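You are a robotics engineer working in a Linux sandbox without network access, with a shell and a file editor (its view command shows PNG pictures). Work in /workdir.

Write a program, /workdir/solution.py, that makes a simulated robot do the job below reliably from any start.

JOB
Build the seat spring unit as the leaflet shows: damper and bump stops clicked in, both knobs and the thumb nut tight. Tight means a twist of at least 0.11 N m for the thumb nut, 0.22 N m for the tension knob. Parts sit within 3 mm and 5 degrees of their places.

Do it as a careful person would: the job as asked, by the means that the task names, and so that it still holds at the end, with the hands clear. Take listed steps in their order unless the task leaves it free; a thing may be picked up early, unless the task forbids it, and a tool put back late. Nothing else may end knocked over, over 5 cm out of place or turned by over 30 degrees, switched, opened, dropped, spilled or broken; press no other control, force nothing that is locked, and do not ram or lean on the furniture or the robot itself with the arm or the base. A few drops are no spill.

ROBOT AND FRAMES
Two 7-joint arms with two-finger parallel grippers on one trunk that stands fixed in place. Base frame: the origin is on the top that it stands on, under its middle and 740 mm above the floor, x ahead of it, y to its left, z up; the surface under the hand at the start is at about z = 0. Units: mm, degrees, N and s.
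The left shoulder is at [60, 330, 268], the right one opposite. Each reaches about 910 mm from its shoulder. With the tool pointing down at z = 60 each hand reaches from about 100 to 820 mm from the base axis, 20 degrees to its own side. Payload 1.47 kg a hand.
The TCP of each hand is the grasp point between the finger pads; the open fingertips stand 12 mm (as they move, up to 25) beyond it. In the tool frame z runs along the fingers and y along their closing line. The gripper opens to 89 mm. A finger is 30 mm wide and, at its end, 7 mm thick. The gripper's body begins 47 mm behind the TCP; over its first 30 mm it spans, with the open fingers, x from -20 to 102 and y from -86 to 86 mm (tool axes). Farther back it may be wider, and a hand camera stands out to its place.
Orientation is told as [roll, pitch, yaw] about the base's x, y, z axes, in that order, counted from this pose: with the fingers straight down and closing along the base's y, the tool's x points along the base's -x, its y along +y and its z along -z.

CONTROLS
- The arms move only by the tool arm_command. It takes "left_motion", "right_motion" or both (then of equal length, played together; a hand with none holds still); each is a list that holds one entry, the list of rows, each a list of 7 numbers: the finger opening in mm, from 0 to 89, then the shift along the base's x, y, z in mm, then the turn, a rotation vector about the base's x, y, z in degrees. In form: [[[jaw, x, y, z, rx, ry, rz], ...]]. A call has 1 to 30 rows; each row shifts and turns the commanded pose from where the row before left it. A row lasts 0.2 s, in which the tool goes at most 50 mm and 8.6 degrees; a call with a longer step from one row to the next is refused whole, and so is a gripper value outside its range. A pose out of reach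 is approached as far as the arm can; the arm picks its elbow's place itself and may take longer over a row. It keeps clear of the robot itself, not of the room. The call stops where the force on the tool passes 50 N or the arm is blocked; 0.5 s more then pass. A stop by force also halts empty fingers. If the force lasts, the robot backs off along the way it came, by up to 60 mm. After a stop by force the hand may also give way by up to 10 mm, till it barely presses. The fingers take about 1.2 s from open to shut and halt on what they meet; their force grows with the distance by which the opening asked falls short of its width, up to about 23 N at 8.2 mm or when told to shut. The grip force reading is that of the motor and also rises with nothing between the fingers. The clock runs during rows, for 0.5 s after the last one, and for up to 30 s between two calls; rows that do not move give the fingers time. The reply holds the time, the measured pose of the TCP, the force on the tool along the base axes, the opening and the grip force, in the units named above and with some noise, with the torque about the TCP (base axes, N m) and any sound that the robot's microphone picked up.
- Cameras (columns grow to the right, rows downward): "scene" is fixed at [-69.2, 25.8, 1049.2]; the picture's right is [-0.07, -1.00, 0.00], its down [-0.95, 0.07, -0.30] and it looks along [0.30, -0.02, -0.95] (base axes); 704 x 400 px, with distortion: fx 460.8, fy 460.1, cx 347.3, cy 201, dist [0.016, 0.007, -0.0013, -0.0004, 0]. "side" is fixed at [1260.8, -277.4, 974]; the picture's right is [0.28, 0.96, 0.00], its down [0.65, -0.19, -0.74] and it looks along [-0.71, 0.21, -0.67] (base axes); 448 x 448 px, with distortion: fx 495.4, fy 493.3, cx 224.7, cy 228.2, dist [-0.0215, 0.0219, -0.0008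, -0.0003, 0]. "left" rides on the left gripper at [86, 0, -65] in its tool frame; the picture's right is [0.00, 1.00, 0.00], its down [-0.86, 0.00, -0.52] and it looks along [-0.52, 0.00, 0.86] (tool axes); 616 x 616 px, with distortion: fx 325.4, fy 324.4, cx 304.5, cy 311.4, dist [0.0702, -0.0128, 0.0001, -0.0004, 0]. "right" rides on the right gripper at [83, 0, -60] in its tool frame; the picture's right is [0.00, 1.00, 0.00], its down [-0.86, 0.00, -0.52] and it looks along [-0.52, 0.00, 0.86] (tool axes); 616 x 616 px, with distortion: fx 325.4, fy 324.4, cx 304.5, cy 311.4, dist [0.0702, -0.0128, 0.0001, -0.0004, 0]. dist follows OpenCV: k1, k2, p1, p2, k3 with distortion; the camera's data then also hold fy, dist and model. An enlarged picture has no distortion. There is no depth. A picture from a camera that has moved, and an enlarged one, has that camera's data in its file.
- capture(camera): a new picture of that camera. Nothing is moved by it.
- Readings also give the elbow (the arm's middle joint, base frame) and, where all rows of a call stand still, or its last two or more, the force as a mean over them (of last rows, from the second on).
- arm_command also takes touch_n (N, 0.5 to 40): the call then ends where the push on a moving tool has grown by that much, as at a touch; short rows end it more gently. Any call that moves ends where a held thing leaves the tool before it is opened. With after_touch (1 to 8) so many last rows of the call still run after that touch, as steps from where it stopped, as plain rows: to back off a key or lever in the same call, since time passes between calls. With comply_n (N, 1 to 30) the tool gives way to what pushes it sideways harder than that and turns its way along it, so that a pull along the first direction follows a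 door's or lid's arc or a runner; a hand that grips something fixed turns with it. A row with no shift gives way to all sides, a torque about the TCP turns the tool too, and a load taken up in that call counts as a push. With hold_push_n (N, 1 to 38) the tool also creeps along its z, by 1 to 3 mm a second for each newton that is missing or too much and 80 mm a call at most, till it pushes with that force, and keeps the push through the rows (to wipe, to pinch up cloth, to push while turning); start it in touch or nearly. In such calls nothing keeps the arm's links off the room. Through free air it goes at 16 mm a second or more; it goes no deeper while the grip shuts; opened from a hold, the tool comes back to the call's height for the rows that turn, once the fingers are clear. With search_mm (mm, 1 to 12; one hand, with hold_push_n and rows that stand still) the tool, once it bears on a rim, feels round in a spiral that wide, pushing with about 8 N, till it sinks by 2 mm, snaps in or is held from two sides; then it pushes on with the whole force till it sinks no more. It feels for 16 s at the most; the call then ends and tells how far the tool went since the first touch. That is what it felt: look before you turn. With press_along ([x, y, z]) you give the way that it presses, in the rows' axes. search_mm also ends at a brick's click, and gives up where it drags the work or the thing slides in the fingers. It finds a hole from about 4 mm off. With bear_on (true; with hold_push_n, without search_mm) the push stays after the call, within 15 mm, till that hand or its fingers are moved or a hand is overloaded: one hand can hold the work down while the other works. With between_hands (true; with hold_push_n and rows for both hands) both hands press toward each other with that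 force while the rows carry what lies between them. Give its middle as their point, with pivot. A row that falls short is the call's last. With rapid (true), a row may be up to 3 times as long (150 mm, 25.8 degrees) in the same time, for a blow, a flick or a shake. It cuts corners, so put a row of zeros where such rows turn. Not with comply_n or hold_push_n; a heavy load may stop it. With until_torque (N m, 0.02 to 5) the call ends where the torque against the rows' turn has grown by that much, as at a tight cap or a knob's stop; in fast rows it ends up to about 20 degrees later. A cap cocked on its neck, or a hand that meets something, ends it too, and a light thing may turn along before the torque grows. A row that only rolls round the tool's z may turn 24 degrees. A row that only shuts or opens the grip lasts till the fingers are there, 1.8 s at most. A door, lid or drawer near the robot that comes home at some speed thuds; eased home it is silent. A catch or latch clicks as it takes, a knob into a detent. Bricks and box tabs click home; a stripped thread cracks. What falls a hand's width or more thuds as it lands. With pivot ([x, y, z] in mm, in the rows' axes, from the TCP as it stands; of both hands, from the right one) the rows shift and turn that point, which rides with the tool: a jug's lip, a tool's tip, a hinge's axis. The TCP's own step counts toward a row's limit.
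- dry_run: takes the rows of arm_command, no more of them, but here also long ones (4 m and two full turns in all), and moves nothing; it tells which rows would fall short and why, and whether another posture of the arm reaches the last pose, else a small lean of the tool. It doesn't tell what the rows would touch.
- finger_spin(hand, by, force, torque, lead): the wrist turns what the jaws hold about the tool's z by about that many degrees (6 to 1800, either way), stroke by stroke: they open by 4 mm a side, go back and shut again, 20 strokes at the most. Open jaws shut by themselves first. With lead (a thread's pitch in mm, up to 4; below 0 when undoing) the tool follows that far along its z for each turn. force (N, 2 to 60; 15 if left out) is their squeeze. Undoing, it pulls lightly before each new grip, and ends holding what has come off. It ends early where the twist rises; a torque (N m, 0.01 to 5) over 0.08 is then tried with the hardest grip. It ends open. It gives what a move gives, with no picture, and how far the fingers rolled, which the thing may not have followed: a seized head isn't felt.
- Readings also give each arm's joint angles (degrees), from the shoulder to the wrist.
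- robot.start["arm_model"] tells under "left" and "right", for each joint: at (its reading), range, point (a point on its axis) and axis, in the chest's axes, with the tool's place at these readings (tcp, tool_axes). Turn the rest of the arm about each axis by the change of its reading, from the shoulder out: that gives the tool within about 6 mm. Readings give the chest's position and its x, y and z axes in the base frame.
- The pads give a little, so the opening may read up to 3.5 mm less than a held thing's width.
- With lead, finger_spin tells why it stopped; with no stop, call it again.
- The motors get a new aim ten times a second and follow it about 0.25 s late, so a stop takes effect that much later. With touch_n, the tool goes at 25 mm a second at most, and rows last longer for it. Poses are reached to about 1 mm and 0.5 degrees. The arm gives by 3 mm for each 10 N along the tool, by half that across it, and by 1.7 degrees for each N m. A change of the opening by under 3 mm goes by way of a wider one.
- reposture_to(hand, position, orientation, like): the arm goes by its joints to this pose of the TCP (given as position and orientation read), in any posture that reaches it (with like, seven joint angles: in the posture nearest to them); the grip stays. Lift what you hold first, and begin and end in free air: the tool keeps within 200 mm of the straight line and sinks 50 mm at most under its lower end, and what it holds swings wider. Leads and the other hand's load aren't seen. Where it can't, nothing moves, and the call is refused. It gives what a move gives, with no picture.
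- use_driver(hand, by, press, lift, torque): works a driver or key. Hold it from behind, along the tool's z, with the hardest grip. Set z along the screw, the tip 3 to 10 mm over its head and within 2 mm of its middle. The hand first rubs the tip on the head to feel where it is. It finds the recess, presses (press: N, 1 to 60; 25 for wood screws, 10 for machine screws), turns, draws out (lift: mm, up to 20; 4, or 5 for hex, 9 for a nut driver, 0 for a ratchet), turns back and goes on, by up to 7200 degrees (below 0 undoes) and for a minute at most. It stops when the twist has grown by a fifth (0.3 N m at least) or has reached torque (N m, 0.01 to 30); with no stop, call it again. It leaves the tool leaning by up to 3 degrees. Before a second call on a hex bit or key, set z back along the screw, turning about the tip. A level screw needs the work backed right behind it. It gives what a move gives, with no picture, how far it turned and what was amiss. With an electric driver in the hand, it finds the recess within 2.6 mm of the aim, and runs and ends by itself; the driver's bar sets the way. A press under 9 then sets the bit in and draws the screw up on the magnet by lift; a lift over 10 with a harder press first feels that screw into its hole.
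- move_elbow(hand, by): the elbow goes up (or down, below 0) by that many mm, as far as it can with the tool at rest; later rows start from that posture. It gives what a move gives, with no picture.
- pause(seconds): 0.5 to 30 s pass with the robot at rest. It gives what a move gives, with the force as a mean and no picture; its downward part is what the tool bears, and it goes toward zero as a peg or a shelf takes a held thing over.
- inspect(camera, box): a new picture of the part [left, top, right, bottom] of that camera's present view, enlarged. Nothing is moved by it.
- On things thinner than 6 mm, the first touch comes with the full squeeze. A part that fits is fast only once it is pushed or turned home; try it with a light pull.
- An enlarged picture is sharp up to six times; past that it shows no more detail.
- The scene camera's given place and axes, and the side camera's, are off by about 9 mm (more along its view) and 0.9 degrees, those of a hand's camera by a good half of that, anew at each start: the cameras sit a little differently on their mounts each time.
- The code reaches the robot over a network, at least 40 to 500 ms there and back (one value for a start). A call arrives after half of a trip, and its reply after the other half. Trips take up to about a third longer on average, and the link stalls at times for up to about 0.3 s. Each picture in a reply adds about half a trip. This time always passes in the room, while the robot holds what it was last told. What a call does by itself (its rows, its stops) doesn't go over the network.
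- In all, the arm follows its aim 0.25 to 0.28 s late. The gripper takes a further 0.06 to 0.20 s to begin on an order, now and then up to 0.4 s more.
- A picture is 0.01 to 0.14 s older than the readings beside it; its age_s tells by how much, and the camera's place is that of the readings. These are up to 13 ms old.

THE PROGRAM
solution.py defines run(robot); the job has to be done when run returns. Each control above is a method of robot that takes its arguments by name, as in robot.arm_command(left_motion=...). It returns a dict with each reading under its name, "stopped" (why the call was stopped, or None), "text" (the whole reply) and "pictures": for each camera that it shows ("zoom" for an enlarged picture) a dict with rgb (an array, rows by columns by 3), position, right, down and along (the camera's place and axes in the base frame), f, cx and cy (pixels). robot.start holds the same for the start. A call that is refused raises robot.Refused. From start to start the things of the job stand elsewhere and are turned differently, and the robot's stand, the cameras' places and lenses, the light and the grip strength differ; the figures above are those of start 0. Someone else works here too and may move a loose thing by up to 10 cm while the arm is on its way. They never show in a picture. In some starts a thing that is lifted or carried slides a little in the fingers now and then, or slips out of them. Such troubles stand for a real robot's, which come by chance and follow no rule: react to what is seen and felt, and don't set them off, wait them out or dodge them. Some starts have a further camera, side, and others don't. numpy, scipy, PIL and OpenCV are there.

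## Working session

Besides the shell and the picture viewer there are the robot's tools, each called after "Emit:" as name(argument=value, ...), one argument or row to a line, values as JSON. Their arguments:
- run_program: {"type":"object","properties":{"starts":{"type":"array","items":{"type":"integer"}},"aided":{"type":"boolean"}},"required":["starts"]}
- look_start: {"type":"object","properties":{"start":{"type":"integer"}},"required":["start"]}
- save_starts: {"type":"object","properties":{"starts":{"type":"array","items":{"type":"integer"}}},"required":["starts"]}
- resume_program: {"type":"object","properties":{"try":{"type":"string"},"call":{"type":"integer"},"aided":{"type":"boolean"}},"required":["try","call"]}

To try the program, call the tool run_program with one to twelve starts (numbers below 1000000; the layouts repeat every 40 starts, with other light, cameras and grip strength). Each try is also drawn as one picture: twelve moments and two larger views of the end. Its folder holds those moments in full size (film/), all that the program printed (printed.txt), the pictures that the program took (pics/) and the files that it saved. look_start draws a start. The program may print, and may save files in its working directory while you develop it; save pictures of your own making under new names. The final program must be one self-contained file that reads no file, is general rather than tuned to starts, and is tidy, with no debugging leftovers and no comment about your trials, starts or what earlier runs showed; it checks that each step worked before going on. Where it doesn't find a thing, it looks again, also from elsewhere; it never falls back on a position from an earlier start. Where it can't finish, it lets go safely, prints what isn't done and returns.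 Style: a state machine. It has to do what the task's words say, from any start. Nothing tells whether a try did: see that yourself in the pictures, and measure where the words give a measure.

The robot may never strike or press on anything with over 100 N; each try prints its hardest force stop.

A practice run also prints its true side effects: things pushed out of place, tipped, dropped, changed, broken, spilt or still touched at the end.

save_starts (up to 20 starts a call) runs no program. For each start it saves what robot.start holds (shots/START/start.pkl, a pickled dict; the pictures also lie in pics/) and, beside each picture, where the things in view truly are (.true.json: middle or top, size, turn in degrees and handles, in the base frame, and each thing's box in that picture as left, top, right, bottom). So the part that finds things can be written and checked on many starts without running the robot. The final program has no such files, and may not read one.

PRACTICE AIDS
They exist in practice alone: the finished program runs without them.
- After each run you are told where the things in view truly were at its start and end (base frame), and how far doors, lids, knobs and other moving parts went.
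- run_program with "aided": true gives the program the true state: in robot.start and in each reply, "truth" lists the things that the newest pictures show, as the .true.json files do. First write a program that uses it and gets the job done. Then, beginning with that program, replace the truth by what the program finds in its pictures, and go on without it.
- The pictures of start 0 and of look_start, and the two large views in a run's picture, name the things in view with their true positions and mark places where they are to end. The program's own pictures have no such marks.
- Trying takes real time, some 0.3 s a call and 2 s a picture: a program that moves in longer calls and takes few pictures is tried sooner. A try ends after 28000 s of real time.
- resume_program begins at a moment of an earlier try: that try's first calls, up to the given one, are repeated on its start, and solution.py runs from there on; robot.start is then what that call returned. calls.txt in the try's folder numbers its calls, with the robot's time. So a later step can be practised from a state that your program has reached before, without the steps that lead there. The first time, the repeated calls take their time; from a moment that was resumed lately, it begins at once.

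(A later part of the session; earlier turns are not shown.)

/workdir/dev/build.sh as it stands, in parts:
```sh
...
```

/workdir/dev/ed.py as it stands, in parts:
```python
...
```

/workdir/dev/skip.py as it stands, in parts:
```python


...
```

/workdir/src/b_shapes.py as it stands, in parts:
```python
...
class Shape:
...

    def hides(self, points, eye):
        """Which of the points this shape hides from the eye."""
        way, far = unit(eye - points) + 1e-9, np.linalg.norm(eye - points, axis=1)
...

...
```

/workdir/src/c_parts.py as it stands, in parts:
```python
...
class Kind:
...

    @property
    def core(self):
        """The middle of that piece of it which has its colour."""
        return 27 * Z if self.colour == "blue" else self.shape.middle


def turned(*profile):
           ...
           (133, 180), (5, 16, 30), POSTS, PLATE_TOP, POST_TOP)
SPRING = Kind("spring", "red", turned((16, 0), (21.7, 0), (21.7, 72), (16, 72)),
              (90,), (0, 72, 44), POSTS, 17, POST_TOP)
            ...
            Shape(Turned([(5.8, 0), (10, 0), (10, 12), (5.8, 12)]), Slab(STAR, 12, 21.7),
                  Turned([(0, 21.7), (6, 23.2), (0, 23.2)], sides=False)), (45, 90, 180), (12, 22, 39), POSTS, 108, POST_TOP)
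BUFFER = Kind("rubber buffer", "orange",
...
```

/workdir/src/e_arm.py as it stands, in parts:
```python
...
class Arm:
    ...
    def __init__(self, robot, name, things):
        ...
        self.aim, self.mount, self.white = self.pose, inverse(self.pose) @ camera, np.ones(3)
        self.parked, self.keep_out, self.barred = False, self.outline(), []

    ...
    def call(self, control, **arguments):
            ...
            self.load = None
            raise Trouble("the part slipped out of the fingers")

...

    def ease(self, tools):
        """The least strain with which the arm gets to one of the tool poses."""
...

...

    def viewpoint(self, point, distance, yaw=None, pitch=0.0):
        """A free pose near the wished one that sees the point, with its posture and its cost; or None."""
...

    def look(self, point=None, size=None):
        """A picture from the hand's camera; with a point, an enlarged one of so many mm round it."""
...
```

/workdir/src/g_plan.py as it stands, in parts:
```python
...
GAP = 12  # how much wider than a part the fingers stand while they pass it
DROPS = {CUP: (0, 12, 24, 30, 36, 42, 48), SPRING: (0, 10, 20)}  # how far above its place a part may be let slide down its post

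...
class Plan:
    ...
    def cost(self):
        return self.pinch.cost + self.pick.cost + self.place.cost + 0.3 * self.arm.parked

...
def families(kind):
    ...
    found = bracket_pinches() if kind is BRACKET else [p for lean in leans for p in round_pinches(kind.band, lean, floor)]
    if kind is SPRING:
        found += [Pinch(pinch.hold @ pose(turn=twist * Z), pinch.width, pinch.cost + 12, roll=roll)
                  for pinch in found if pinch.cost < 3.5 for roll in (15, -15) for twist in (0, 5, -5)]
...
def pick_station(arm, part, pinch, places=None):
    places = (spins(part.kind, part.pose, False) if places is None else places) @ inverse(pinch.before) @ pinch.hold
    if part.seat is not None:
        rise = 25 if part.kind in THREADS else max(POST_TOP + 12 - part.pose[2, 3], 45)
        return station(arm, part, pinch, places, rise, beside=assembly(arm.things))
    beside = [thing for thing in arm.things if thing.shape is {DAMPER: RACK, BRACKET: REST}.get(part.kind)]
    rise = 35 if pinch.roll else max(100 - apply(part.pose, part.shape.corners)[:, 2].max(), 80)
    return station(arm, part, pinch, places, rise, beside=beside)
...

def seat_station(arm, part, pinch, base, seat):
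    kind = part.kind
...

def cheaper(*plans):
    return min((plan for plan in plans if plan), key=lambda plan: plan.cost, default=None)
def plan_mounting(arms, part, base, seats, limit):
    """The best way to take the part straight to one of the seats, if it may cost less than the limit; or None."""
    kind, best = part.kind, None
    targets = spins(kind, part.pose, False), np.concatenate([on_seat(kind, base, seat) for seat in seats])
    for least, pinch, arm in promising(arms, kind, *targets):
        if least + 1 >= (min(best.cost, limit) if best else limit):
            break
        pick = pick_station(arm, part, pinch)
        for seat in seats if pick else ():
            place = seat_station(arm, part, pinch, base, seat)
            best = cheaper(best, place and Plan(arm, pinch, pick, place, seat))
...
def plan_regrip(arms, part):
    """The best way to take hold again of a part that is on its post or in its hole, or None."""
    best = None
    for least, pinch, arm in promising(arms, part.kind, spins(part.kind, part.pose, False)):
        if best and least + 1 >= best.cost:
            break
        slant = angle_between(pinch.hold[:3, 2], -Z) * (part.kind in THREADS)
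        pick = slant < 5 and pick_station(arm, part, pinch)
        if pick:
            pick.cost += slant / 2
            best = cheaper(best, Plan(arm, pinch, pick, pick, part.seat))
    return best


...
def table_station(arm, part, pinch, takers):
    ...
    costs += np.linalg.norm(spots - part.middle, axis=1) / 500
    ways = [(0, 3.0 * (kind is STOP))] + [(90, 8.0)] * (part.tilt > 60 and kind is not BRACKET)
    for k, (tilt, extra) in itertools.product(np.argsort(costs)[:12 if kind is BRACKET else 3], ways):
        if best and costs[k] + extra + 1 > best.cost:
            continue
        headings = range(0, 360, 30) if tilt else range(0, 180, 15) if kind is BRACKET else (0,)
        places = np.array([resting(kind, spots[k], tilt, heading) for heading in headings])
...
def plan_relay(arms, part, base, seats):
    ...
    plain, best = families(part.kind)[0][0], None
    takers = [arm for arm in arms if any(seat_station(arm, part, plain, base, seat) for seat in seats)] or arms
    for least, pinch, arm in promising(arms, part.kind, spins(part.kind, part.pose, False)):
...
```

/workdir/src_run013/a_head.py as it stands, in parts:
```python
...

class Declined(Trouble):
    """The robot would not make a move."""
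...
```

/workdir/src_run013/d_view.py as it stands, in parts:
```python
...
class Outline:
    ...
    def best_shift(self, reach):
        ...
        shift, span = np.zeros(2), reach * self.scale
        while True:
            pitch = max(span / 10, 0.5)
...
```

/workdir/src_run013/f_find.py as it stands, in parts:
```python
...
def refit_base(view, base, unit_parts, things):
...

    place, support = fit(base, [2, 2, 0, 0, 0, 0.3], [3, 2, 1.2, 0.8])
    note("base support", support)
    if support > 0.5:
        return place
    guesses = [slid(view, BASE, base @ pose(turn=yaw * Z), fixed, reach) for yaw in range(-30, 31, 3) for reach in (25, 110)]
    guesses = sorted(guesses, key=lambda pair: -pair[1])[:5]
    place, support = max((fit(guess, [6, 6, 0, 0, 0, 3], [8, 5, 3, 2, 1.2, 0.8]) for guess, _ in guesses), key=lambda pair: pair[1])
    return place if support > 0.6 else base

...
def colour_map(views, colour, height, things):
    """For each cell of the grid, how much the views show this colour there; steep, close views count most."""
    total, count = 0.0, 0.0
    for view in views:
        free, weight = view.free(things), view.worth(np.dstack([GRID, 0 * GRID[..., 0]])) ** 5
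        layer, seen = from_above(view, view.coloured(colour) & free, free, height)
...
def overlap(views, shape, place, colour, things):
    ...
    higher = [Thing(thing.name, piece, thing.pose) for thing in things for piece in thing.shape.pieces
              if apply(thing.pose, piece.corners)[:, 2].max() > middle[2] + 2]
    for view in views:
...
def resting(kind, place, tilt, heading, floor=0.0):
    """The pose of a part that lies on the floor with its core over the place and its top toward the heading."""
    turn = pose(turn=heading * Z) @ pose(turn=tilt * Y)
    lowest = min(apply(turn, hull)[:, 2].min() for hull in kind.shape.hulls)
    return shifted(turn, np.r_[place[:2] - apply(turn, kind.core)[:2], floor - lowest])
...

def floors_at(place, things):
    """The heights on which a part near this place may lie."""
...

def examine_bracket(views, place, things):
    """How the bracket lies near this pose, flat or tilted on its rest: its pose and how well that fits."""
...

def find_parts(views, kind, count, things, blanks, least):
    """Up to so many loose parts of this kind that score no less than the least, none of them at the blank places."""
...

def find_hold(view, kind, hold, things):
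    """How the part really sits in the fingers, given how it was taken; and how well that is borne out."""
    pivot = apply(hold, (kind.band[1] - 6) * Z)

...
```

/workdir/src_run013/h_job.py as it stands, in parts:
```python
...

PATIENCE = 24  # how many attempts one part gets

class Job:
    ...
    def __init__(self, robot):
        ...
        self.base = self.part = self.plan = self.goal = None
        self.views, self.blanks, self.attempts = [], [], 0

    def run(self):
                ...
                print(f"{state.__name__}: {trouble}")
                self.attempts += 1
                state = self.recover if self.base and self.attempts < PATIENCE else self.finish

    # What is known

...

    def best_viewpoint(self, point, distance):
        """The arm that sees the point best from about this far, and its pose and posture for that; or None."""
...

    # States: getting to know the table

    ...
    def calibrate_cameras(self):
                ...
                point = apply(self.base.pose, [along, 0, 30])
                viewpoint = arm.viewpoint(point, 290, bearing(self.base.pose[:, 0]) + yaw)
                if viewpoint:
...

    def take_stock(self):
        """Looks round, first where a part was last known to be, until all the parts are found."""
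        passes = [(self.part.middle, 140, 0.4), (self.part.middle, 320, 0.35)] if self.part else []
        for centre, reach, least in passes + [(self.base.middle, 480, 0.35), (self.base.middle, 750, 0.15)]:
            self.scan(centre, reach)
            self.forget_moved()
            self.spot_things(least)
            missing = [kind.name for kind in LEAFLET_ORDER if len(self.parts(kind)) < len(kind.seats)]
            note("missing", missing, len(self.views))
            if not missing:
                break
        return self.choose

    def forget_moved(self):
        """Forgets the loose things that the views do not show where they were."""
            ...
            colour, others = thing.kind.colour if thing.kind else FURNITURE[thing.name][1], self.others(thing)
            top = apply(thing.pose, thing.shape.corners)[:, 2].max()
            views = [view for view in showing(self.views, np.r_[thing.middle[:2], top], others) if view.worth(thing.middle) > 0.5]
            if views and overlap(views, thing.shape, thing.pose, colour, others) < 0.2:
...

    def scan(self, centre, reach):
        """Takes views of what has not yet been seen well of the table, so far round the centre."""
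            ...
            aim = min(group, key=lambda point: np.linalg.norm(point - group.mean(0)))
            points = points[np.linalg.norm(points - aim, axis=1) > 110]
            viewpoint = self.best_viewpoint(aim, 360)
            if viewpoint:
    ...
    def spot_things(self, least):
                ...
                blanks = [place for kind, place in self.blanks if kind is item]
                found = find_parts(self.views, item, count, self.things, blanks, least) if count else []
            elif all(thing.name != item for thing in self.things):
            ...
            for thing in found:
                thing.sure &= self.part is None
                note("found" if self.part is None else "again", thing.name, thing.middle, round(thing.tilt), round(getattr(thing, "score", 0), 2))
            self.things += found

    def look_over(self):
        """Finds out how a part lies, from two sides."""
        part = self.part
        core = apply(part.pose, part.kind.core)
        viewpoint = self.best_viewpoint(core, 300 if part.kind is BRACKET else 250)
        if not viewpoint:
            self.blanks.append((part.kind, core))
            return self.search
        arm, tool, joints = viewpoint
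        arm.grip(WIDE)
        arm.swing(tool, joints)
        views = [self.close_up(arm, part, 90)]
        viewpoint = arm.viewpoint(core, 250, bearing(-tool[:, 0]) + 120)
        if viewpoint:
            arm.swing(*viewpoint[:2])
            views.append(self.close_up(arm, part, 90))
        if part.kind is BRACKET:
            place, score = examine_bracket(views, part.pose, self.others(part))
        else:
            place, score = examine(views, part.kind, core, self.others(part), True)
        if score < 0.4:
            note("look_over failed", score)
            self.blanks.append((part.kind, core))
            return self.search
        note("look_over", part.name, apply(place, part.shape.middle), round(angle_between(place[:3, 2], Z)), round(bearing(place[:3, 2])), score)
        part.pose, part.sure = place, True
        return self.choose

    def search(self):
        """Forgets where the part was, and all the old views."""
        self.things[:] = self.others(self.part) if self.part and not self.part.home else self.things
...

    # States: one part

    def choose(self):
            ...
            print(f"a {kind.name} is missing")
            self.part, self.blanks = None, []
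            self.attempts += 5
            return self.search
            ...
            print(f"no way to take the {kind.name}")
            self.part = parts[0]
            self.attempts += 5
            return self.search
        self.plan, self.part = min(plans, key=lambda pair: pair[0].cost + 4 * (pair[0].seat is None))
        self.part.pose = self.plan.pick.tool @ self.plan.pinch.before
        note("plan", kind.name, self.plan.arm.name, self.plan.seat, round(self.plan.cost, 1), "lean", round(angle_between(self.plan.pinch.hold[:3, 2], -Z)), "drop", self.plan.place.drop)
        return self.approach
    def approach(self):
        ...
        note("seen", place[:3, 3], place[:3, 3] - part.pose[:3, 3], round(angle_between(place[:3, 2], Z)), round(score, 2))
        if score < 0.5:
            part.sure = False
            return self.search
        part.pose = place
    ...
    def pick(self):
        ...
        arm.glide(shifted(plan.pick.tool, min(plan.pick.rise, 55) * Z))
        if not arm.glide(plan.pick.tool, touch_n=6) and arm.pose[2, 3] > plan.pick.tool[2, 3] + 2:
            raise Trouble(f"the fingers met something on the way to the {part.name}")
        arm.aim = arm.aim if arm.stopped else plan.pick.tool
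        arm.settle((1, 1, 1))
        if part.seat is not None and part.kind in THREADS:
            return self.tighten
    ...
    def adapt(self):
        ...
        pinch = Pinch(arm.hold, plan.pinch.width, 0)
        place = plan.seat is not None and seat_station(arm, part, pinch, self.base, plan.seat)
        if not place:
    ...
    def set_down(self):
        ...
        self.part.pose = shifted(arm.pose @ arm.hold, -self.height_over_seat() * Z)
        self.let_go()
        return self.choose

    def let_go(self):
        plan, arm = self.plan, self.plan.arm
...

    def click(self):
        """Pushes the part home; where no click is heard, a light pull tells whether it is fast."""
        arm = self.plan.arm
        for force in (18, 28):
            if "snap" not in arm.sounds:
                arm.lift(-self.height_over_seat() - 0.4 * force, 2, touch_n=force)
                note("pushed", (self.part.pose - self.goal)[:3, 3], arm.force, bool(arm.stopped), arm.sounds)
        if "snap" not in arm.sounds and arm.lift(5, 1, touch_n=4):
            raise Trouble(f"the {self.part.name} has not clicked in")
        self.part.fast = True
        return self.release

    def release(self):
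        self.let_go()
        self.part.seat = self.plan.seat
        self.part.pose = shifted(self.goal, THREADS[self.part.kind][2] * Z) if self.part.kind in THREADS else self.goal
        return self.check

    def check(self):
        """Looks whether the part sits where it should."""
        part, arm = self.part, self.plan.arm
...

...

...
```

```bash
cd /workdir; grep -n "band" src/*.py; cat > /tmp/e2.py <<'E'
exec(open('/workdir/dev/ed.py').read())
# ---- parts
sub('c_parts','turned((16, 0), (21.7, 0), (21.7, 72), (16, 72))','turned((16, 0), (22, 0), (22, 72), (16, 72))')
sub('c_parts','''    def hides(self, points, eye):
        back''','''    @property
    def top(self):
        return apply(self.pose, self.shape.corners)[:, 2].max()

    def hides(self, points, eye):
        back''')
sub('a_head','''class Declined(Trouble):''','''class Slipped(Trouble):
    """The part has left the fingers."""


class Declined(Trouble):''')
# ---- arm
sub('e_arm','raise Trouble("the part slipped out of the fingers")','raise Slipped("the part slipped out of the fingers")')
sub('e_arm','self.parked, self.keep_out, self.barred = False, self.outline(), []','self.parked, self.keep_out, self.barred, self.poor_holds = False, self.outline(), [], []')
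sub('e_arm','''    def ease(self, tools):''','''    def distrust(self, hold):
        """A cost for holds like those with which this arm has just had trouble."""
        return sum(2 * (abs(hold - poor)[:3, :3].max() < 0.2) + (abs(hold - poor).max() < 2) for poor in self.poor_holds)

    def ease(self, tools):''')
cut('e_arm','    def viewpoint(','    def look(','''    def viewpoint(self, point, distance, screens, yaw=None):
        """A free pose that sees the point past the screens, with its posture and its cost; or None."""
        tries = np.array(list(itertools.product(range(0, 360, 20), (-30, -15, 0, 15, 30, 45), (1, 1.3, 1.7))))
        tools = np.array([tool_pose((0, 0, 0), turn, lean) for turn, lean, _ in tries])
        cameras = tools @ self.mount
        eyes = point - cameras[:, :3, 2] * distance * tries[:, 2:]
        tools[:, :3, 3] = eyes - cameras[:, :3, 3]
        joints, fine = self.chain.solve(tools)
        cost = self.strain(joints) + abs(tries[:, 1]) / 20 + 3 * (tries[:, 2] - 1)
        cost += abs(joints - self.joints).sum(1) / 4 if yaw is None else abs(wrap(tries[:, 0] - yaw)) / 25
        fine &= (self.room(joints, self.jaw) > 25) & (self.lowest(tools, self.jaw) > 125) & (tools[:, 0, 3] > 60)
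        queue = sorted((cost[k], k, False) for k in np.flatnonzero(fine))
        ring = point + np.c_[circle(12, count=6), np.zeros(6)]
        while queue:
            total, k, weighed = heapq.heappop(queue)
            if not weighed:
                hidden = np.any([thing.hides(ring, eyes[k]) for thing in screens], 0).mean()
                heapq.heappush(queue, (total + 12 * hidden, k, True))
            elif self.route(joints[k]) is not None:
                return tools[k], joints[k], total
        return None

''')
# ---- finding
sub('f_find','''    total, count = 0.0, 0.0
    for view in views:
        free, weight''','''    total = count = np.zeros(GRID.shape[:2])
    for view in views:
        free, weight''')
sub('f_find','''              if apply(thing.pose, piece.corners)[:, 2].max() > middle[2] + 2]''','''              if apply(thing.pose, piece.corners)[:, 2].max() > middle[2] + 2]''')
cut('f_find','def floors_at(','def examine_bracket(','''def shelves(things):
    """Those of the things on which a part may lie, each with the height of its flat top."""
    return [(thing, apply(thing.pose, thing.shape.solids[0].high[2] * Z)[2]) for thing in things
            if thing.shape in (BASE, RACK, REST, BRACKET.shape)]


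def floors_at(place, things):
    """The heights on which a part near this place may lie."""
    under = [top for thing, top in shelves(things)
             if clearance([thing], np.array([[[*place[:2], top - 2]]]), np.zeros(1))[0] < 3.9]
    return [floor for floor in (0, *under) if abs(floor + 10 - place[2]) < 50]


def has_room(kind, place, things, give):
    """Whether a part at this pose is sunk into none of the things by more than so much."""
    solid = [thing for thing in things if thing.kind or thing.shape is BASE or thing.shape is RACK and kind is not DAMPER]
    return clearance(solid, placed(place[None], kind.shape.spheres), np.zeros(1), 1)[0] > -give


def examine(views, kind, place, things, anyhow):
    """How a round part lies near this place, upright or anyhow: its pose and how well that fits."""
    floors = floors_at(place, things) or [0]
    views = showing(views, np.r_[place[:2], min(0.8 * kind.shape.high[2], 40) + max(floors)], things)
    tries = []
    for floor, tilt in itertools.product(floors if views else (), (0, *kind.tilts) if anyhow else (0,)):
        for heading in range(0, 360, 20) if tilt % 180 else (0, 20, 40) if kind is KNOB else (0,):
            guess, contrast = slid(views[0], kind.shape, resting(kind, place, tilt, heading, floor), things, 14)
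            if has_room(kind, guess, things, 8):
                cover = overlap(views, kind.shape, guess, kind.colour, things)
                tries.append((contrast + cover + (tilt % 180 == 0) / 4, tilt, guess))
    found = []
    for _, tilt, guess in sorted(tries, key=lambda entry: -entry[0])[:10]:
        guess, score = judged(views, kind, guess, things, [4, 4, 0, 0, 0, 10 * (tilt % 180 > 0 or kind is KNOB)])
        found.append((guess, score - 0.03 * (tilt > 0)))
        if anyhow and len(views) > 1:
            guess, score = judged(views, kind, guess, things, [4, 4, 6, 10, 10, 10], (7, 5, 4, 3, 2, 1.2, 0.8))
            found.append((guess, score - 0.08))
    return max((pair for pair in found if has_room(kind, pair[0], things, 3)), key=lambda pair: pair[1], default=(None, 0.0))


def examine_seated(views, part, things):
    """How high a part sits on its post or in its hole: its pose and how well that fits."""
    kind, found = part.kind, []
    spread = [0.5, 0.5, 4, 0, 0, 10 if kind is KNOB else 0.5 * (kind is BRACKET)]
    for height in (part.pose[2, 3], *np.arange(kind.height, kind.entry + 1, 7)):
        guess = shifted(part.pose, (height - part.pose[2, 3]) * Z)
        found.append(judged(views, kind, guess, things, spread, (5, 3, 2, 1.2, 0.8)))
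        if found[0][1] > 0.75:
            break
    return max(found, key=lambda pair: pair[1] + 0.05 * (pair is found[0]))


''')
cut('f_find','def find_parts(','def find_hold(','''def perches(views, kind, things):
    """Places on top of the things where the views show the colour of this kind of part."""
    found = []
    for thing, top in shelves(things):
        steps = [np.arange(low, high, 6) for low, high in zip(thing.shape.low[:2], thing.shape.high[:2])]
        points = apply(thing.pose, np.stack(np.meshgrid(*steps, [0]), -1).reshape(-1, 3)) * [1, 1, 0] + (top + 10) * Z
        points = points[clearance(things, points[:, None], np.zeros(1)) > 6]
        total = count = np.zeros(len(points))
        for view in views if len(points) else ():
            weight = view.sees(points, things) * view.worth(points) ** 2
            columns, rows = np.clip(view.project(points), 0, view.size - 1).astype(int).T
            total, count = total + weight * view.coloured(kind.colour)[rows, columns], count + weight
        apart = np.linalg.norm(points - points[:, None], axis=2)
        share = (apart < 13) @ (total / np.maximum(count, 0.1)) / 14
        for _ in range(3):
            if share.max(initial=0) > 0.4:
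                found.append(points[share.argmax()])
                share = share * (apart[share.argmax()] > 30)
    return found


def find_parts(views, kind, count, things, blanks, least, fallen):
    """Up to so many loose parts of this kind that score no less than the least, none of them at the blank places.

    Parts that may have fallen are also looked for on top of other things.
    """
    alike = dict(white=(BASE, RACK), yellow=(REST,), orange=(REST,)).get(kind.colour, ())
    screens = [thing for thing in things if thing.shape in alike or thing.shape not in (BASE, RACK, REST)]
    yaws, found = np.arange(0, 180, 5) if kind is BRACKET else (0,), []
    places = [np.array(x) for _, *x in spots(views, kind.shape, kind.colour, screens, yaws, 2 if kind is BRACKET else 7)]
    for x in places + (perches(views, kind, things) if fallen and kind is not BRACKET else []):
        if any(np.linalg.norm(blank[:2] - x[:2]) < 15 for blank in blanks):
            continue
        if kind is BRACKET:
            place, score = examine_bracket(views, level(x), things)
        elif kind is DAMPER or floors_at(x, things) != [0] or not off_table(views, x, things):
            place, score = examine(views, kind, x, things, False)
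            if (score > 0.12 or place is None) and score < 0.7 and sum(known > 0.7 for known, _ in found) < count:
                place, score = examine(views, kind, x, things, True)
        else:
            continue
        if score > least:
            part = Thing(kind.name, kind.shape, place, kind)
            part.sure = score > 0.6 and part.tilt < 3 and abs(place[2, 3]) < 2 and not fallen
            part.score = score
            found.append((score, part))
    parts = []
    for _, part in sorted(found, key=lambda pair: -pair[0]):
        if all(np.linalg.norm(part.middle - other.middle) > 1.5 * kind.shape.high[1] for other in parts):
            parts.append(part)
    return parts[:count]


''')
sub('f_find','pivot = apply(hold, (kind.band[1] - 6) * Z)','pivot = (finger_tip(view.arm.width) - 6) * Z')
sub('f_find','''    place, support = fit(base, [2, 2, 0, 0, 0, 0.3], [3, 2, 1.2, 0.8])
    note("base support", support)
    if support > 0.5:
        return place
''','''    place, support = fit(base, [2, 2, 0, 0, 0, 0.3], [3, 2, 1.2, 0.8])
    if support < 0.8:
        farther = fit(base, [5, 5, 0, 0, 0, 2], [9, 7, 5, 3, 2, 1.2, 0.8])
        place, support = farther if farther[1] > support + 0.1 else (place, support)
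    note("base support", support)
    if support > 0.5:
        return place
''')
# ---- planning
sub('g_plan','self.pick.cost + self.place.cost + 0.3 * self.arm.parked','self.pick.cost + self.place.cost + 0.3 * self.arm.parked + self.arm.distrust(self.pinch.hold)')
sub('g_plan','''    if kind is SPRING:
''','''    if kind is CUP:
        found += [Pinch(pinch.hold, pinch.width, pinch.cost + 3) for lean in leans for pinch in round_pinches(CUP_RIM, lean, -9)]
    if kind is SPRING:
''')
sub('g_plan','''DROPS = {''','''CUP_RIM = (0, 5, 50)
DROPS = {''')
sub('g_plan','rise = 35 if pinch.roll else max(100 - apply(part.pose, part.shape.corners)[:, 2].max(), 80)','rise = 35 if pinch.roll else max(100 - part.top, 80)')
sub('g_plan','''        if pick:
            pick.cost += slant / 2
            best = cheaper(best, Plan(arm, pinch, pick, pick, part.seat))
    return best
''','''        if pick and kind in THREADS:
            pick.cost += slant / 2
            best = cheaper(best, Plan(arm, pinch, pick, pick, part.seat))
        elif pick:
            home = shifted(pick.tool @ pinch.hold, (kind.height - part.pose[2, 3]) * Z)
            place = seat_station(arm, part, pinch, home[None])
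            best = cheaper(best, place and Plan(arm, pinch, pick, place, part.seat))
    return best
''')
sub('g_plan','''    best = None
    for least, pinch, arm in promising(arms, part.kind, spins(part.kind, part.pose, False)):
        if best and least + 1 >= best.cost:
            break
        slant = angle_between(pinch.hold[:3, 2], -Z) * (part.kind in THREADS)''','''    kind, best = part.kind, None
    for least, pinch, arm in promising(arms, kind, spins(kind, part.pose, False)):
        if best and least + 1 >= best.cost:
            break
        slant = angle_between(pinch.hold[:3, 2], -Z) * (kind in THREADS)''')
cut('g_plan','def seat_station(','def cheaper(','''def seat_station(arm, part, pinch, places):
    kind = part.kind
    return station(arm, part, pinch, places, POST_TOP + 12 - kind.height, DROPS.get(kind, (0,)), assembly(arm.things))


''')
sub('g_plan','place = seat_station(arm, part, pinch, base, seat)','place = seat_station(arm, part, pinch, on_seat(kind, base, seat))')
sub('g_plan','any(seat_station(arm, part, plain, base, seat) for seat in seats)','any(seat_station(arm, part, plain, on_seat(part.kind, base, seat)) for seat in seats)')
sub('g_plan','''    ways = [(0, 3.0 * (kind is STOP))] + [(90, 8.0)] * (part.tilt > 60 and kind is not BRACKET)
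''','''    ways = [(0, 3.0 * (kind is STOP))] + [(tilt, 2.0 + tilt / 15) for tilt in (25, 50) if kind is CUP]
    ways += [(tilt, 4.0 + tilt / 20) for tilt in kind.tilts if tilt < part.tilt + 25]
''')
sub('g_plan','''        headings = range(0, 360, 30) if tilt else''','''        headings = range(0, 360, 30) if tilt % 180 else''')
E
python /tmp/e2.py; grep -n "spins\|def spins" src/*.py
```

```text
src/c_parts.py:28:    band: tuple  # where the fingers take it: from and to which height, and how wide it is there
src/f_find.py:123:    bands = [apply(BOARD_IN_LEAFLET, np.c_[rim[:, :2] + out * rim[:, 2:], np.zeros(len(rim))]) for out in (-7, 12, -50)]
src/f_find.py:131:        inner, outer, deep = (view.project(placed(places, band)).astype(np.float32) for band in bands)
src/f_find.py:323:    pivot = apply(hold, (kind.band[1] - 6) * Z)
src/g_plan.py:52:def round_pinches(band, lean, floor):
src/g_plan.py:53:    """Holds on a round band with the hand leaning so far about the closing line; the fingers end above the floor."""
src/g_plan.py:54:    low, high, width = band
src/g_plan.py:87:    floor = kind.band[0] - 3 * (kind in THREADS)
src/g_plan.py:88:    found = bracket_pinches() if kind is BRACKET else [p for lean in leans for p in round_pinches(kind.band, lean, floor)]
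src/g_plan.py:127:def spins(kind, place, free):
src/g_plan.py:175:    places = (spins(part.kind, part.pose, False) if places is None else places) @ inverse(pinch.before) @ pinch.hold
src/g_plan.py:185:    return spins(kind, base.pose @ pose([seat, 0, kind.height]), True)
src/g_plan.py:200:    targets = spins(kind, part.pose, False), np.concatenate([on_seat(kind, base, seat) for seat in seats])
src/g_plan.py:214:    for least, pinch, arm in promising(arms, kind, spins(kind, part.pose, False)):
src/g_plan.py:259:        place = len(places) and station(arm, part, pinch, np.concatenate([spins(kind, p, True) for p in places]), 100)
src/g_plan.py:270:    for least, pinch, arm in promising(arms, part.kind, spins(part.kind, part.pose, False)):
```

```bash
cd /workdir; cat > /tmp/e3.py <<'E'
exec(open('/workdir/dev/ed.py').read())
sub('c_parts','(45, 90, 180), (12, 22, 39)','(52, 90, 180), (12, 22, 39)')
sub('f_find','''    turn = pose(turn=heading * Z) @ pose(turn=tilt * Y)
''','''    turn = pose(turn=heading * Z) @ pose(turn=tilt * Y) @ pose(turn=30 * (kind is KNOB) * Z)  # a knob lies on two lobes
''')
sub('g_plan','''    if kind is SPRING:
''','''    if kind is KNOB:
        found += [Pinch(pinch.hold @ pose(turn=30 * Z), pinch.width, pinch.cost + 4)
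                  for lean in leans for pinch in round_pinches(KNOB_LOBES, lean, floor)]
    if kind is SPRING:
''')
sub('g_plan','CUP_RIM = (0, 5, 50)','CUP_RIM, KNOB_LOBES = (0, 5, 50), (12, 22, 43.3)  # further bands, for parts that have fallen over')
H='h_job'
sub(H,'PATIENCE = 24','PATIENCE = 40')
sub(H,'self.views, self.blanks, self.attempts = [], [], 0','self.views, self.blanks, self.trail, self.attempts = [], [], None, 0')
sub(H,'''                self.attempts += 1
                state = self.recover if''','''                self.attempts += 1
                if self.plan and not isinstance(trouble, Slipped):
                    self.plan.arm.poor_holds.append(self.plan.pinch.hold)
                state = self.recover if''')
cut(H,'    def best_viewpoint(','    # States: getting','''    def best_viewpoint(self, point, distance, screens):
        """The arm that sees the point best from about this far, and its pose and posture for that; or None."""
        found = [(arm, *viewpoint) for arm in self.arms for viewpoint in [arm.viewpoint(point, distance, screens)] if viewpoint]
        return min(found, key=lambda entry: entry[3] + entry[0].parked)[:3] if found else None

    def close_up(self, arm, part, margin=40):
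        return arm.look() if part.kind is BRACKET else arm.look(part.middle, 2 * part.shape.radius + margin)

    def two_sides(self, part):
        """Close views of a part from two sides, as far as they can be had."""
        core, screens = apply(part.pose, part.kind.core), self.others(part)
        viewpoint = self.best_viewpoint(core, 300 if part.kind is BRACKET else 250, screens)
        if not viewpoint:
            return []
        arm, tool, joints = viewpoint
        arm.grip(WIDE)
        arm.swing(tool, joints)
        views = [self.close_up(arm, part, 90)]
        viewpoint = arm.viewpoint(core, 250, screens, bearing(-tool[:, 0]) + 120)
        if viewpoint:
            arm.swing(*viewpoint[:2])
            views.append(self.close_up(arm, part, 90))
        return views

''')
sub(H,'viewpoint = arm.viewpoint(point, 290, bearing(self.base.pose[:, 0]) + yaw)','viewpoint = arm.viewpoint(point, 290, self.others(self.base), bearing(self.base.pose[:, 0]) + yaw)')
cut(H,'    def take_stock(','    def forget_moved(','''    def take_stock(self):
        """Looks round, first where a lost part has been, until all the parts are found."""
        passes = [] if self.trail is None else [(self.trail, 140, 0.65), (self.trail, 320, 0.55)]
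        for centres, reach, least in passes + [(self.base.middle[None], 480, 0.4), (self.base.middle[None], 750, 0.15)]:
            self.scan(centres, reach)
            self.forget_moved()
            self.spot_things(least)
            missing = [kind.name for kind in LEAFLET_ORDER if len(self.parts(kind)) < len(kind.seats)]
            note("missing", missing, len(self.views))
            if not missing:
                break
        return self.choose

''')
sub(H,'''            top = apply(thing.pose, thing.shape.corners)[:, 2].max()
            views = [view for view in showing(self.views, np.r_[thing.middle[:2], top], others)''','''            views = [view for view in showing(self.views, np.r_[thing.middle[:2], thing.top], others)''')
cut(H,'    def scan(','        while True:','''    def scan(self, centres, reach):
        """Takes views of what has not yet been seen well of the table, so far round the centres."""
        points = np.c_[GRID[::25, ::25].reshape(-1, 2), np.full(GRID[::25, ::25, 0].size, 30)]
        if self.trail is not None:
            nooks = list(itertools.product((-150, -100, -50, 0, 50, 100, 150), (-62, -38, 38, 62), (25,)))
            points = np.r_[points, apply(self.base.pose, nooks)]
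        points = points[(np.linalg.norm((points[:, None] - centres)[..., :2], axis=2).min(1) < reach) & (points[:, 0] > 20)]
        points = points[clearance(self.things, points[:, None], np.zeros(1)) > 10]
''')
sub(H,'''            points = points[np.linalg.norm(points - aim, axis=1) > 110]
            viewpoint = self.best_viewpoint(aim, 360)''','''            viewpoint = self.best_viewpoint(aim, 360, self.things)
            points = points[np.linalg.norm(points - aim, axis=1) > (60 if viewpoint else 110)]''')
sub(H,'find_parts(self.views, item, count, self.things, blanks, least) if count','find_parts(self.views, item, count, self.things, blanks, least, self.trail is not None) if count')
sub(H,'''                thing.sure &= self.part is None
''','')
cut(H,'    def look_over(','    # States: one part','''    def look_over(self):
        """Finds out how a part lies, from two sides."""
        part = self.part
        core, views = apply(part.pose, part.kind.core), self.two_sides(part)
        if part.kind is BRACKET:
            place, score = examine_bracket(views, part.pose, self.others(part))
        else:
            place, score = examine(views, part.kind, core, self.others(part), True)
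        if score < (0.55 if self.attempts < PATIENCE / 2 else 0.4):
            note("look_over failed", score)
            self.blanks.append((part.kind, core))
            self.things.remove(part)
            return self.take_stock if self.views else self.search
        note("look_over", part.name, apply(place, part.shape.middle), round(angle_between(place[:3, 2], Z)), round(bearing(place[:3, 2])), score)
        part.pose, part.sure = place, True
        return self.choose

    def search(self):
        """Forgets where the part was, and all the old views."""
        if self.part:
            first = (self.plan.pick.tool if self.plan else self.part.pose)[:3, 3]
            self.trail = np.linspace(first, self.part.middle, 6)
            self.things[:] = self.others(self.part)
        self.views, self.plan, self.part = [], None, None
        self.attempts += 1
        for arm in self.arms:
            arm.grip(WIDE)
        return self.take_stock if self.attempts < PATIENCE else self.finish

''')
sub(H,'''        self.attempts += 1
        if not kind or self.attempts > PATIENCE:''','''        self.plan = self.part = None
        self.attempts += 1
        if not kind or self.attempts > PATIENCE:''')
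sub(H,'''            self.part, self.blanks = None, []
            self.attempts += 5''','''            self.trail, self.blanks = self.base.middle[None], []
            self.attempts += 8''')
sub(H,'''            self.part = parts[0]
            self.attempts += 5''','''            self.part = parts[0]
            self.attempts += 8''')
sub(H,'''        self.part.pose = self.plan.pick.tool @ self.plan.pinch.before
''','''        self.part.pose, self.views = self.plan.pick.tool @ self.plan.pinch.before, []
        self.goal = self.plan.place.tool @ self.plan.pinch.hold
''')
sub(H,'''        if score < 0.5:
            part.sure = False
            return self.search''','''        if score < 0.5:
            return self.search''')
sub(H,'''        if not arm.glide(plan.pick.tool, touch_n=6) and arm.pose[2, 3] > plan.pick.tool[2, 3] + 2:
            raise Trouble(f"the fingers met something on the way to the {part.name}")
        arm.aim = arm.aim if arm.stopped else plan.pick.tool
        arm.settle((1, 1, 1))
''','''        if arm.glide(plan.pick.tool, touch_n=6):
            arm.aim = plan.pick.tool
            arm.settle((1, 1, 1))
        elif arm.pose[2, 3] > plan.pick.tool[2, 3] + plan.pinch.slack:
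            raise Trouble(f"the fingers met something on the way to the {part.name}")
''')
sub(H,'''        if part.seat is not None:
            return self.insert
''','''        if part.seat is not None:
            part.seat = None
            return self.insert
''')
sub(H,'seat_station(arm, part, pinch, self.base, plan.seat)','seat_station(arm, part, pinch, on_seat(part.kind, self.base, plan.seat))')
sub(H,'''        self.let_go()
        return self.choose

    def let_go''','''        self.part.sure = False
        self.let_go()
        return self.choose

    def let_go''')
cut(H,'    def click(','    def tighten(','''    def click(self):
        """Pushes the part home; where no click is heard, a light pull tells whether it is fast."""
        arm = self.plan.arm
        if "snap" not in arm.sounds:
            arm.lift(-self.height_over_seat() - 7, 2, touch_n=18)
            note("pushed", (self.part.pose - self.goal)[:3, 3], arm.force, bool(arm.stopped), arm.sounds)
        if "snap" not in arm.sounds:
            arm.lift(-16, 1, touch_n=float(np.clip(28 - arm.force[2], 4, 28)))
            note("pushed", (self.part.pose - self.goal)[:3, 3], arm.force, bool(arm.stopped), arm.sounds)
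        self.part.fast = "snap" in arm.sounds or not arm.lift(4, 1, touch_n=4)
        if not self.part.fast:
            print(f"the {self.part.name} has not clicked in")
            arm.poor_holds.append(self.plan.pinch.hold)
            arm.lift(-4, 1, touch_n=4)
        return self.release

    def release(self):
        self.let_go()
        self.part.seat = self.plan.seat
        self.part.pose = shifted(self.goal, THREADS[self.part.kind][2] * Z) if self.part.kind in THREADS else self.goal
        return self.check

    def check(self):
        """Looks whether the part sits where it should; where that is not plain, from two more sides."""
        part, kind = self.part, self.part.kind
        views = [self.close_up(self.plan.arm, part)]
        place, score = examine_seated(views, part, self.others(part))
        note("check", place[:3, 3] - part.pose[:3, 3], round(score, 2))
        if 0.15 < score < 0.62:
            place, score = examine_seated(views + self.two_sides(part), part, self.others(part))
            note("check again", place[:3, 3] - part.pose[:3, 3], round(score, 2))
        if score < 0.5:
            print(f"the {kind.name} is not in its place")
            return self.search
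        rise = (place - part.pose)[2, 3]
        part.pose = shifted(place, (part.pose - place)[:3, 3] * [1, 1, abs(rise) < (4.5 if kind in (SPRING, KNOB) else 3)])
        part.home = part.pose[2, 3] < kind.height + 3 and (part.fast or kind not in (*CLICKING, *THREADS))
        if part.home:
            self.attempts, self.blanks = 0, []
            for arm in self.arms:
                arm.poor_holds.clear()
        return self.choose

''')
sub(H,'''        if arm.load:
            return self.carry
        if plan.seat is not None and np.linalg.norm((self.part.pose - plan.place.tool @ plan.pinch.hold)[:2, 3]) < 12:
            self.goal = plan.place.tool @ plan.pinch.hold
            return self.release  # it may have fallen into its place
''','''        if arm.load and arm.distrust(plan.pinch.hold) > 8:
            plan.seat = None
            return self.adapt
        if arm.load:
            return self.carry
        if plan.seat is not None and np.linalg.norm((self.part.pose - self.goal)[:2, 3]) < 12:
            return self.release  # it may have fallen into its place
''')
E
python /tmp/e3.py; cat > dev/inject.py <<'E'


import random as _rd
_hop, _DROPPED = Arm.hop, set()
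_RNG = _rd.Random()
def _dropping_hop(self, tool, joints):
    name = self.load and self.load.name
    far = np.linalg.norm((tool - self.pose)[:2, 3]) if name else 0
    key = (name, sum(t.home for t in self.things))
    if far > 60 and key not in _DROPPED:
        _DROPPED.add(key)
        if _RNG.random() < DROP_CHANCE * (0.3 if name == 'bracket' else 1):
            share = _RNG.choice([_RNG.random(), _RNG.random(), 1.0])
            a, b = self.joints, joints
            at = lambda s: self.chain.forward((a + min(s, 1) * (b - a))[None])[0][0]
            _hop(self, at(share), a + share * (b - a))
            step = (at(share + min(70 / far, 0.4)) - at(share))[:3, 3] / 2
            load, self.load = self.load, None
            self.play([[float(self.jaw), *(step / 2).tolist(), 0, 0, 0], [float(self.width + 14), *step.tolist(), 0, 0, 0], [float(self.width + 14), *(step / 2).tolist(), 0, 0, 0]] + [[float(self.width + 14)] + [0] * 6] * 3)
            self.aim, self.jaw = self.pose, self.width
            load.pose = self.pose @ self.hold
            note('INJECTED DROP', name, load.middle, round(share, 2))
            raise Slipped('dropped on purpose')
    _hop(self, tool, joints)
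Arm.hop = _dropping_hop
DROP_CHANCE = 0.4
E
dev/build.sh dev/dbg.py dev/skip.py dev/inject.py; export OMP_NUM_THREADS=1; python dev/t_parts.py 007_start40 007_start41 007_start44 007_start47 & python dev/t_plan.py 0 4 7 13 20 28 34; wait
```

```text
0 stop r 13.0(t70) > r 0.9(t0) | cup l 6.1(t38) | bracket l 13.1(t30) 45s
4 stop l 14.8(t30) | cup l 6.5(t38 d12) | bracket l 9.7(t8) 71s
7 cup l 6.1(t38) | spring r 26.6(t24) | spin r 7.7(t4) 60s
007_start40 16 rack 0.00 d3 | bracket 0.85 d3 | rest 0.00 d-1 | spring 0.78 d2 | spring 0.76 d5 | cup 0.86 d2 | cup 0.75 d3 | damper 0.57 d3 | buffer 0.57 d2 | knob 0.77 d2 | knob 0.74 d3 | stop 0.61 d3 | stop 0.56 d2 | nut 0.57 d0 | bush 0.65 d4 | bush 0.64 d3 58s
007_start41 16 rack 0.00 d3 | bracket 0.82 d2 | rest 0.00 d-1 | spring 0.76 d3 | spring 0.65 d4 | cup 0.60 d5 | cup 0.60 d5 | damper 0.69 d2 | buffer 0.76 d3 | knob 0.75 d1 | knob 0.68 d0 | stop 0.75 d1 | stop 0.70 d4 | nut 0.70 d2 | bush 0.78 d2 | bush 0.74 d4 59s
007_start44 16 rack 0.00 d5 | bracket 0.89 d1 | rest 0.00 d-1 | spring 0.89 d4 | spring 0.82 d3 | cup 0.86 d3 | cup 0.83 d2 | damper 0.54 d5 | buffer 0.54 d5 | knob 0.64 d7 | knob 0.58 d4 | stop 0.77 d20 | stop 0.51 d6 | nut 0.62 d6 | bush 0.74 d21 TILT29/0 | bush 0.58 d6 61s
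007_start47 16 rack 0.00 d-1 | bracket 0.81 d1 | rest 0.00 d-1 | spring 0.86 d2 | spring 0.83 d3 | cup 0.87 d2 | cup 0.86 d2 | damper 0.65 d0 | buffer 0.73 d1 | knob 0.89 d1 | knob 0.81 d1 | stop 0.79 d1 | stop 0.74 d1 | nut 0.80 d1 | bush 0.82 d0 | bush 0.79 d1 27s
13 stop r 9.2(t38) 59s
20 stop r 5.7(t16) | bush r 9.4(t70) 39s
28 bush r 8.5(t60) 25s
34 stop r 6.1(t16) | buffer r 6.4(t24) 32s
```

```bash
cd /workdir; ls dev src; python -m py_compile solution.py && echo built; export OMP_NUM_THREADS=1; cat > dev/t_c.py <<'E'
import sys; sys.path.insert(0,'dev')
from t_parts import *
R=Replay('007_start44'); J=world(R); T=TRUTH[R.layout]; J.spot_things(.35)
ims=[];lab=[]
for p in J.things:
    if p.kind in (STOP,BUSH):
        tr=min([q for q in T if q['name']==p.name],key=lambda q:np.linalg.norm(p.middle[:2]-q['centre'][:2]))
        V=showing(J.views,p.middle,J.others(p)); print(p.name,p.middle,round(p.tilt),round(p.score,2),p.sure,tr['centre'],len(V),[round(float(v.worth(p.middle)),2) for v in V])
        if np.linalg.norm(p.middle[:2]-tr['centre'][:2])>10:
            for v in V: ims.append(overlay(v,[(p.shape,p.pose),(p.shape,level([*tr['centre'][:2],0]))],True,350,.6)); lab.append(p.name)
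show(ims,3,350,lab)
E
python dev/t_c.py
```

```text
dev:
ba.py
build.sh
d.sh
data0.py
dbg.py
dims.py
e1.py
e2.py
e3.py
e_cal.py
e_fing.py
e_leaf.py
e_off.py
ed.py
fake.py
inject.py
kin.py
lib0.py
load.py
log.py
mont.py
pics.py
rec.py
rect.py
refused.py
replay.py
skip.py
snd.py
t_a.py
t_b.py
t_base.py
t_br.py
t_cal.py
t_col.py
t_crop.py
t_dims.py
t_parts.py
t_plan.py
t_prof.py
t_ref.py
t_wb.py
x_survey.py

src:
a_head.py
b_shapes.py
c_parts.py
d_view.py
e_arm.py
f_find.py
g_plan.py
h_job.py
built
bump stop [ 53.6 -46.   -6.2] 3 0.77 False [74.0, -45.0, 24.0] 2 [0.49, 0.48]
bump stop [ 333.7 -307.5   23.5] 0 0.51 False [333.0, -313.0, 24.0] 3 [0.59, 0.57, 0.54]
guide bush [119.6 -95.9 -12.7] 29 0.74 False [140.0, -89.0, 14.0] 2 [0.54, 0.52]
guide bush [ 511.1 -345.7   14. ] 0 0.58 False [506.0, -348.0, 14.0] 3 [0.67, 0.63, 0.46]
```

View /workdir/pics/m.png

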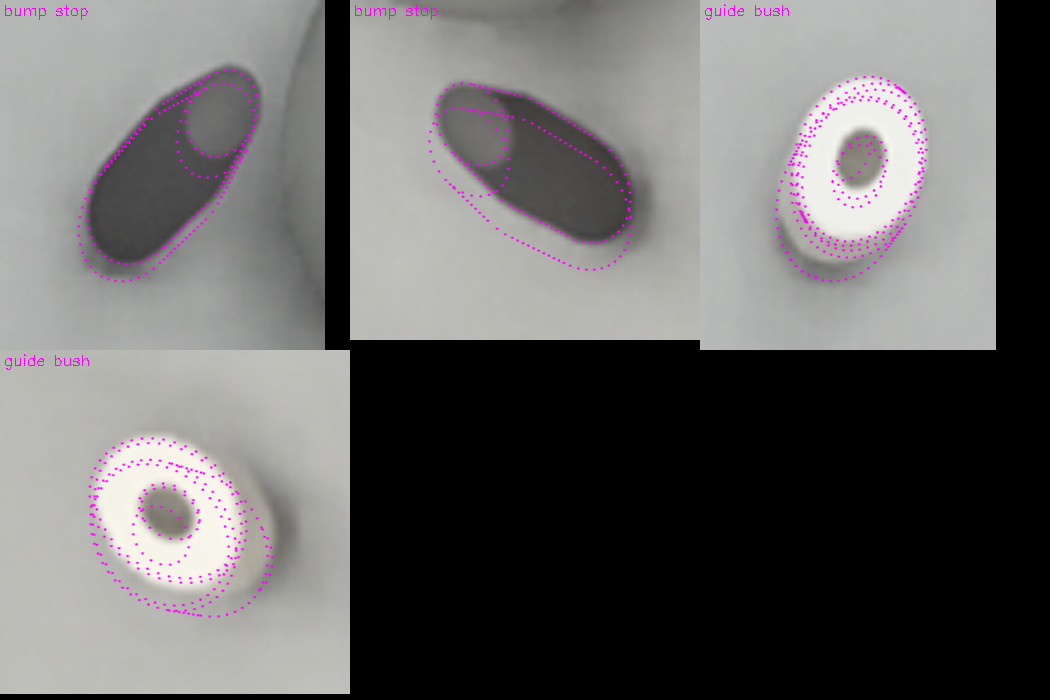

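```bash
cd /workdir; cat > /tmp/e4.py <<'E'
exec(open('/workdir/dev/ed.py').read())
cut('f_find','def has_room(','def examine(','''def may_rest(kind, place, things, give):
    """Whether a part at this pose bears on something and is sunk into nothing, to within so much."""
    solid = [thing for thing in things if thing.kind or thing.shape is BASE or thing.shape is RACK and kind is not DAMPER]
    points = placed(place[None], kind.shape.spheres)
    sunk, bearing_gap = (min(clearance(some, points, np.zeros(1), 12)[0], points[..., 2].min()) for some in (solid, things))
    return sunk > -give and bearing_gap < give + 2


''')
s=open('/workdir/src/f_find.py').read().replace('has_room(','may_rest('); open('/workdir/src/f_find.py','w').write(s)
sub('h_job','''            self.things.remove(part)
            return self.take_stock if self.views else self.search''','''            if not self.views:
                return self.search
            self.things.remove(part)
            self.views += views
            return self.take_stock''')
E
python /tmp/e4.py; export OMP_NUM_THREADS=1; python dev/t_parts.py 007_start44 & python dev/t_parts.py 013_start13; wait;  dev/build.sh dev/dbg.py dev/skip.py dev/inject.py
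```

```text
013_start13 16 rack 0.00 d0 | bracket 0.90 d0 | rest 0.00 d-1 | spring 0.86 d0 | spring 0.84 d1 | cup 0.94 d0 | cup 0.93 d0 | damper 0.67 d0 | buffer 0.77 d1 | knob 0.85 d0 | knob 0.80 d1 | stop 0.90 d0 | stop 0.80 d0 | nut 0.78 d0 | bush 0.82 d1 | bush 0.79 d1 28s
007_start44 16 rack 0.00 d5 | bracket 0.89 d1 | rest 0.00 d-1 | spring 0.89 d4 | spring 0.82 d3 | cup 0.86 d3 | cup 0.83 d2 | damper 0.54 d5 | buffer 0.54 d5 | knob 0.64 d7 | knob 0.58 d4 | stop 0.64 d3 | stop 0.51 d6 | nut 0.62 d6 | bush 0.69 d3 | bush 0.58 d6 58s
```

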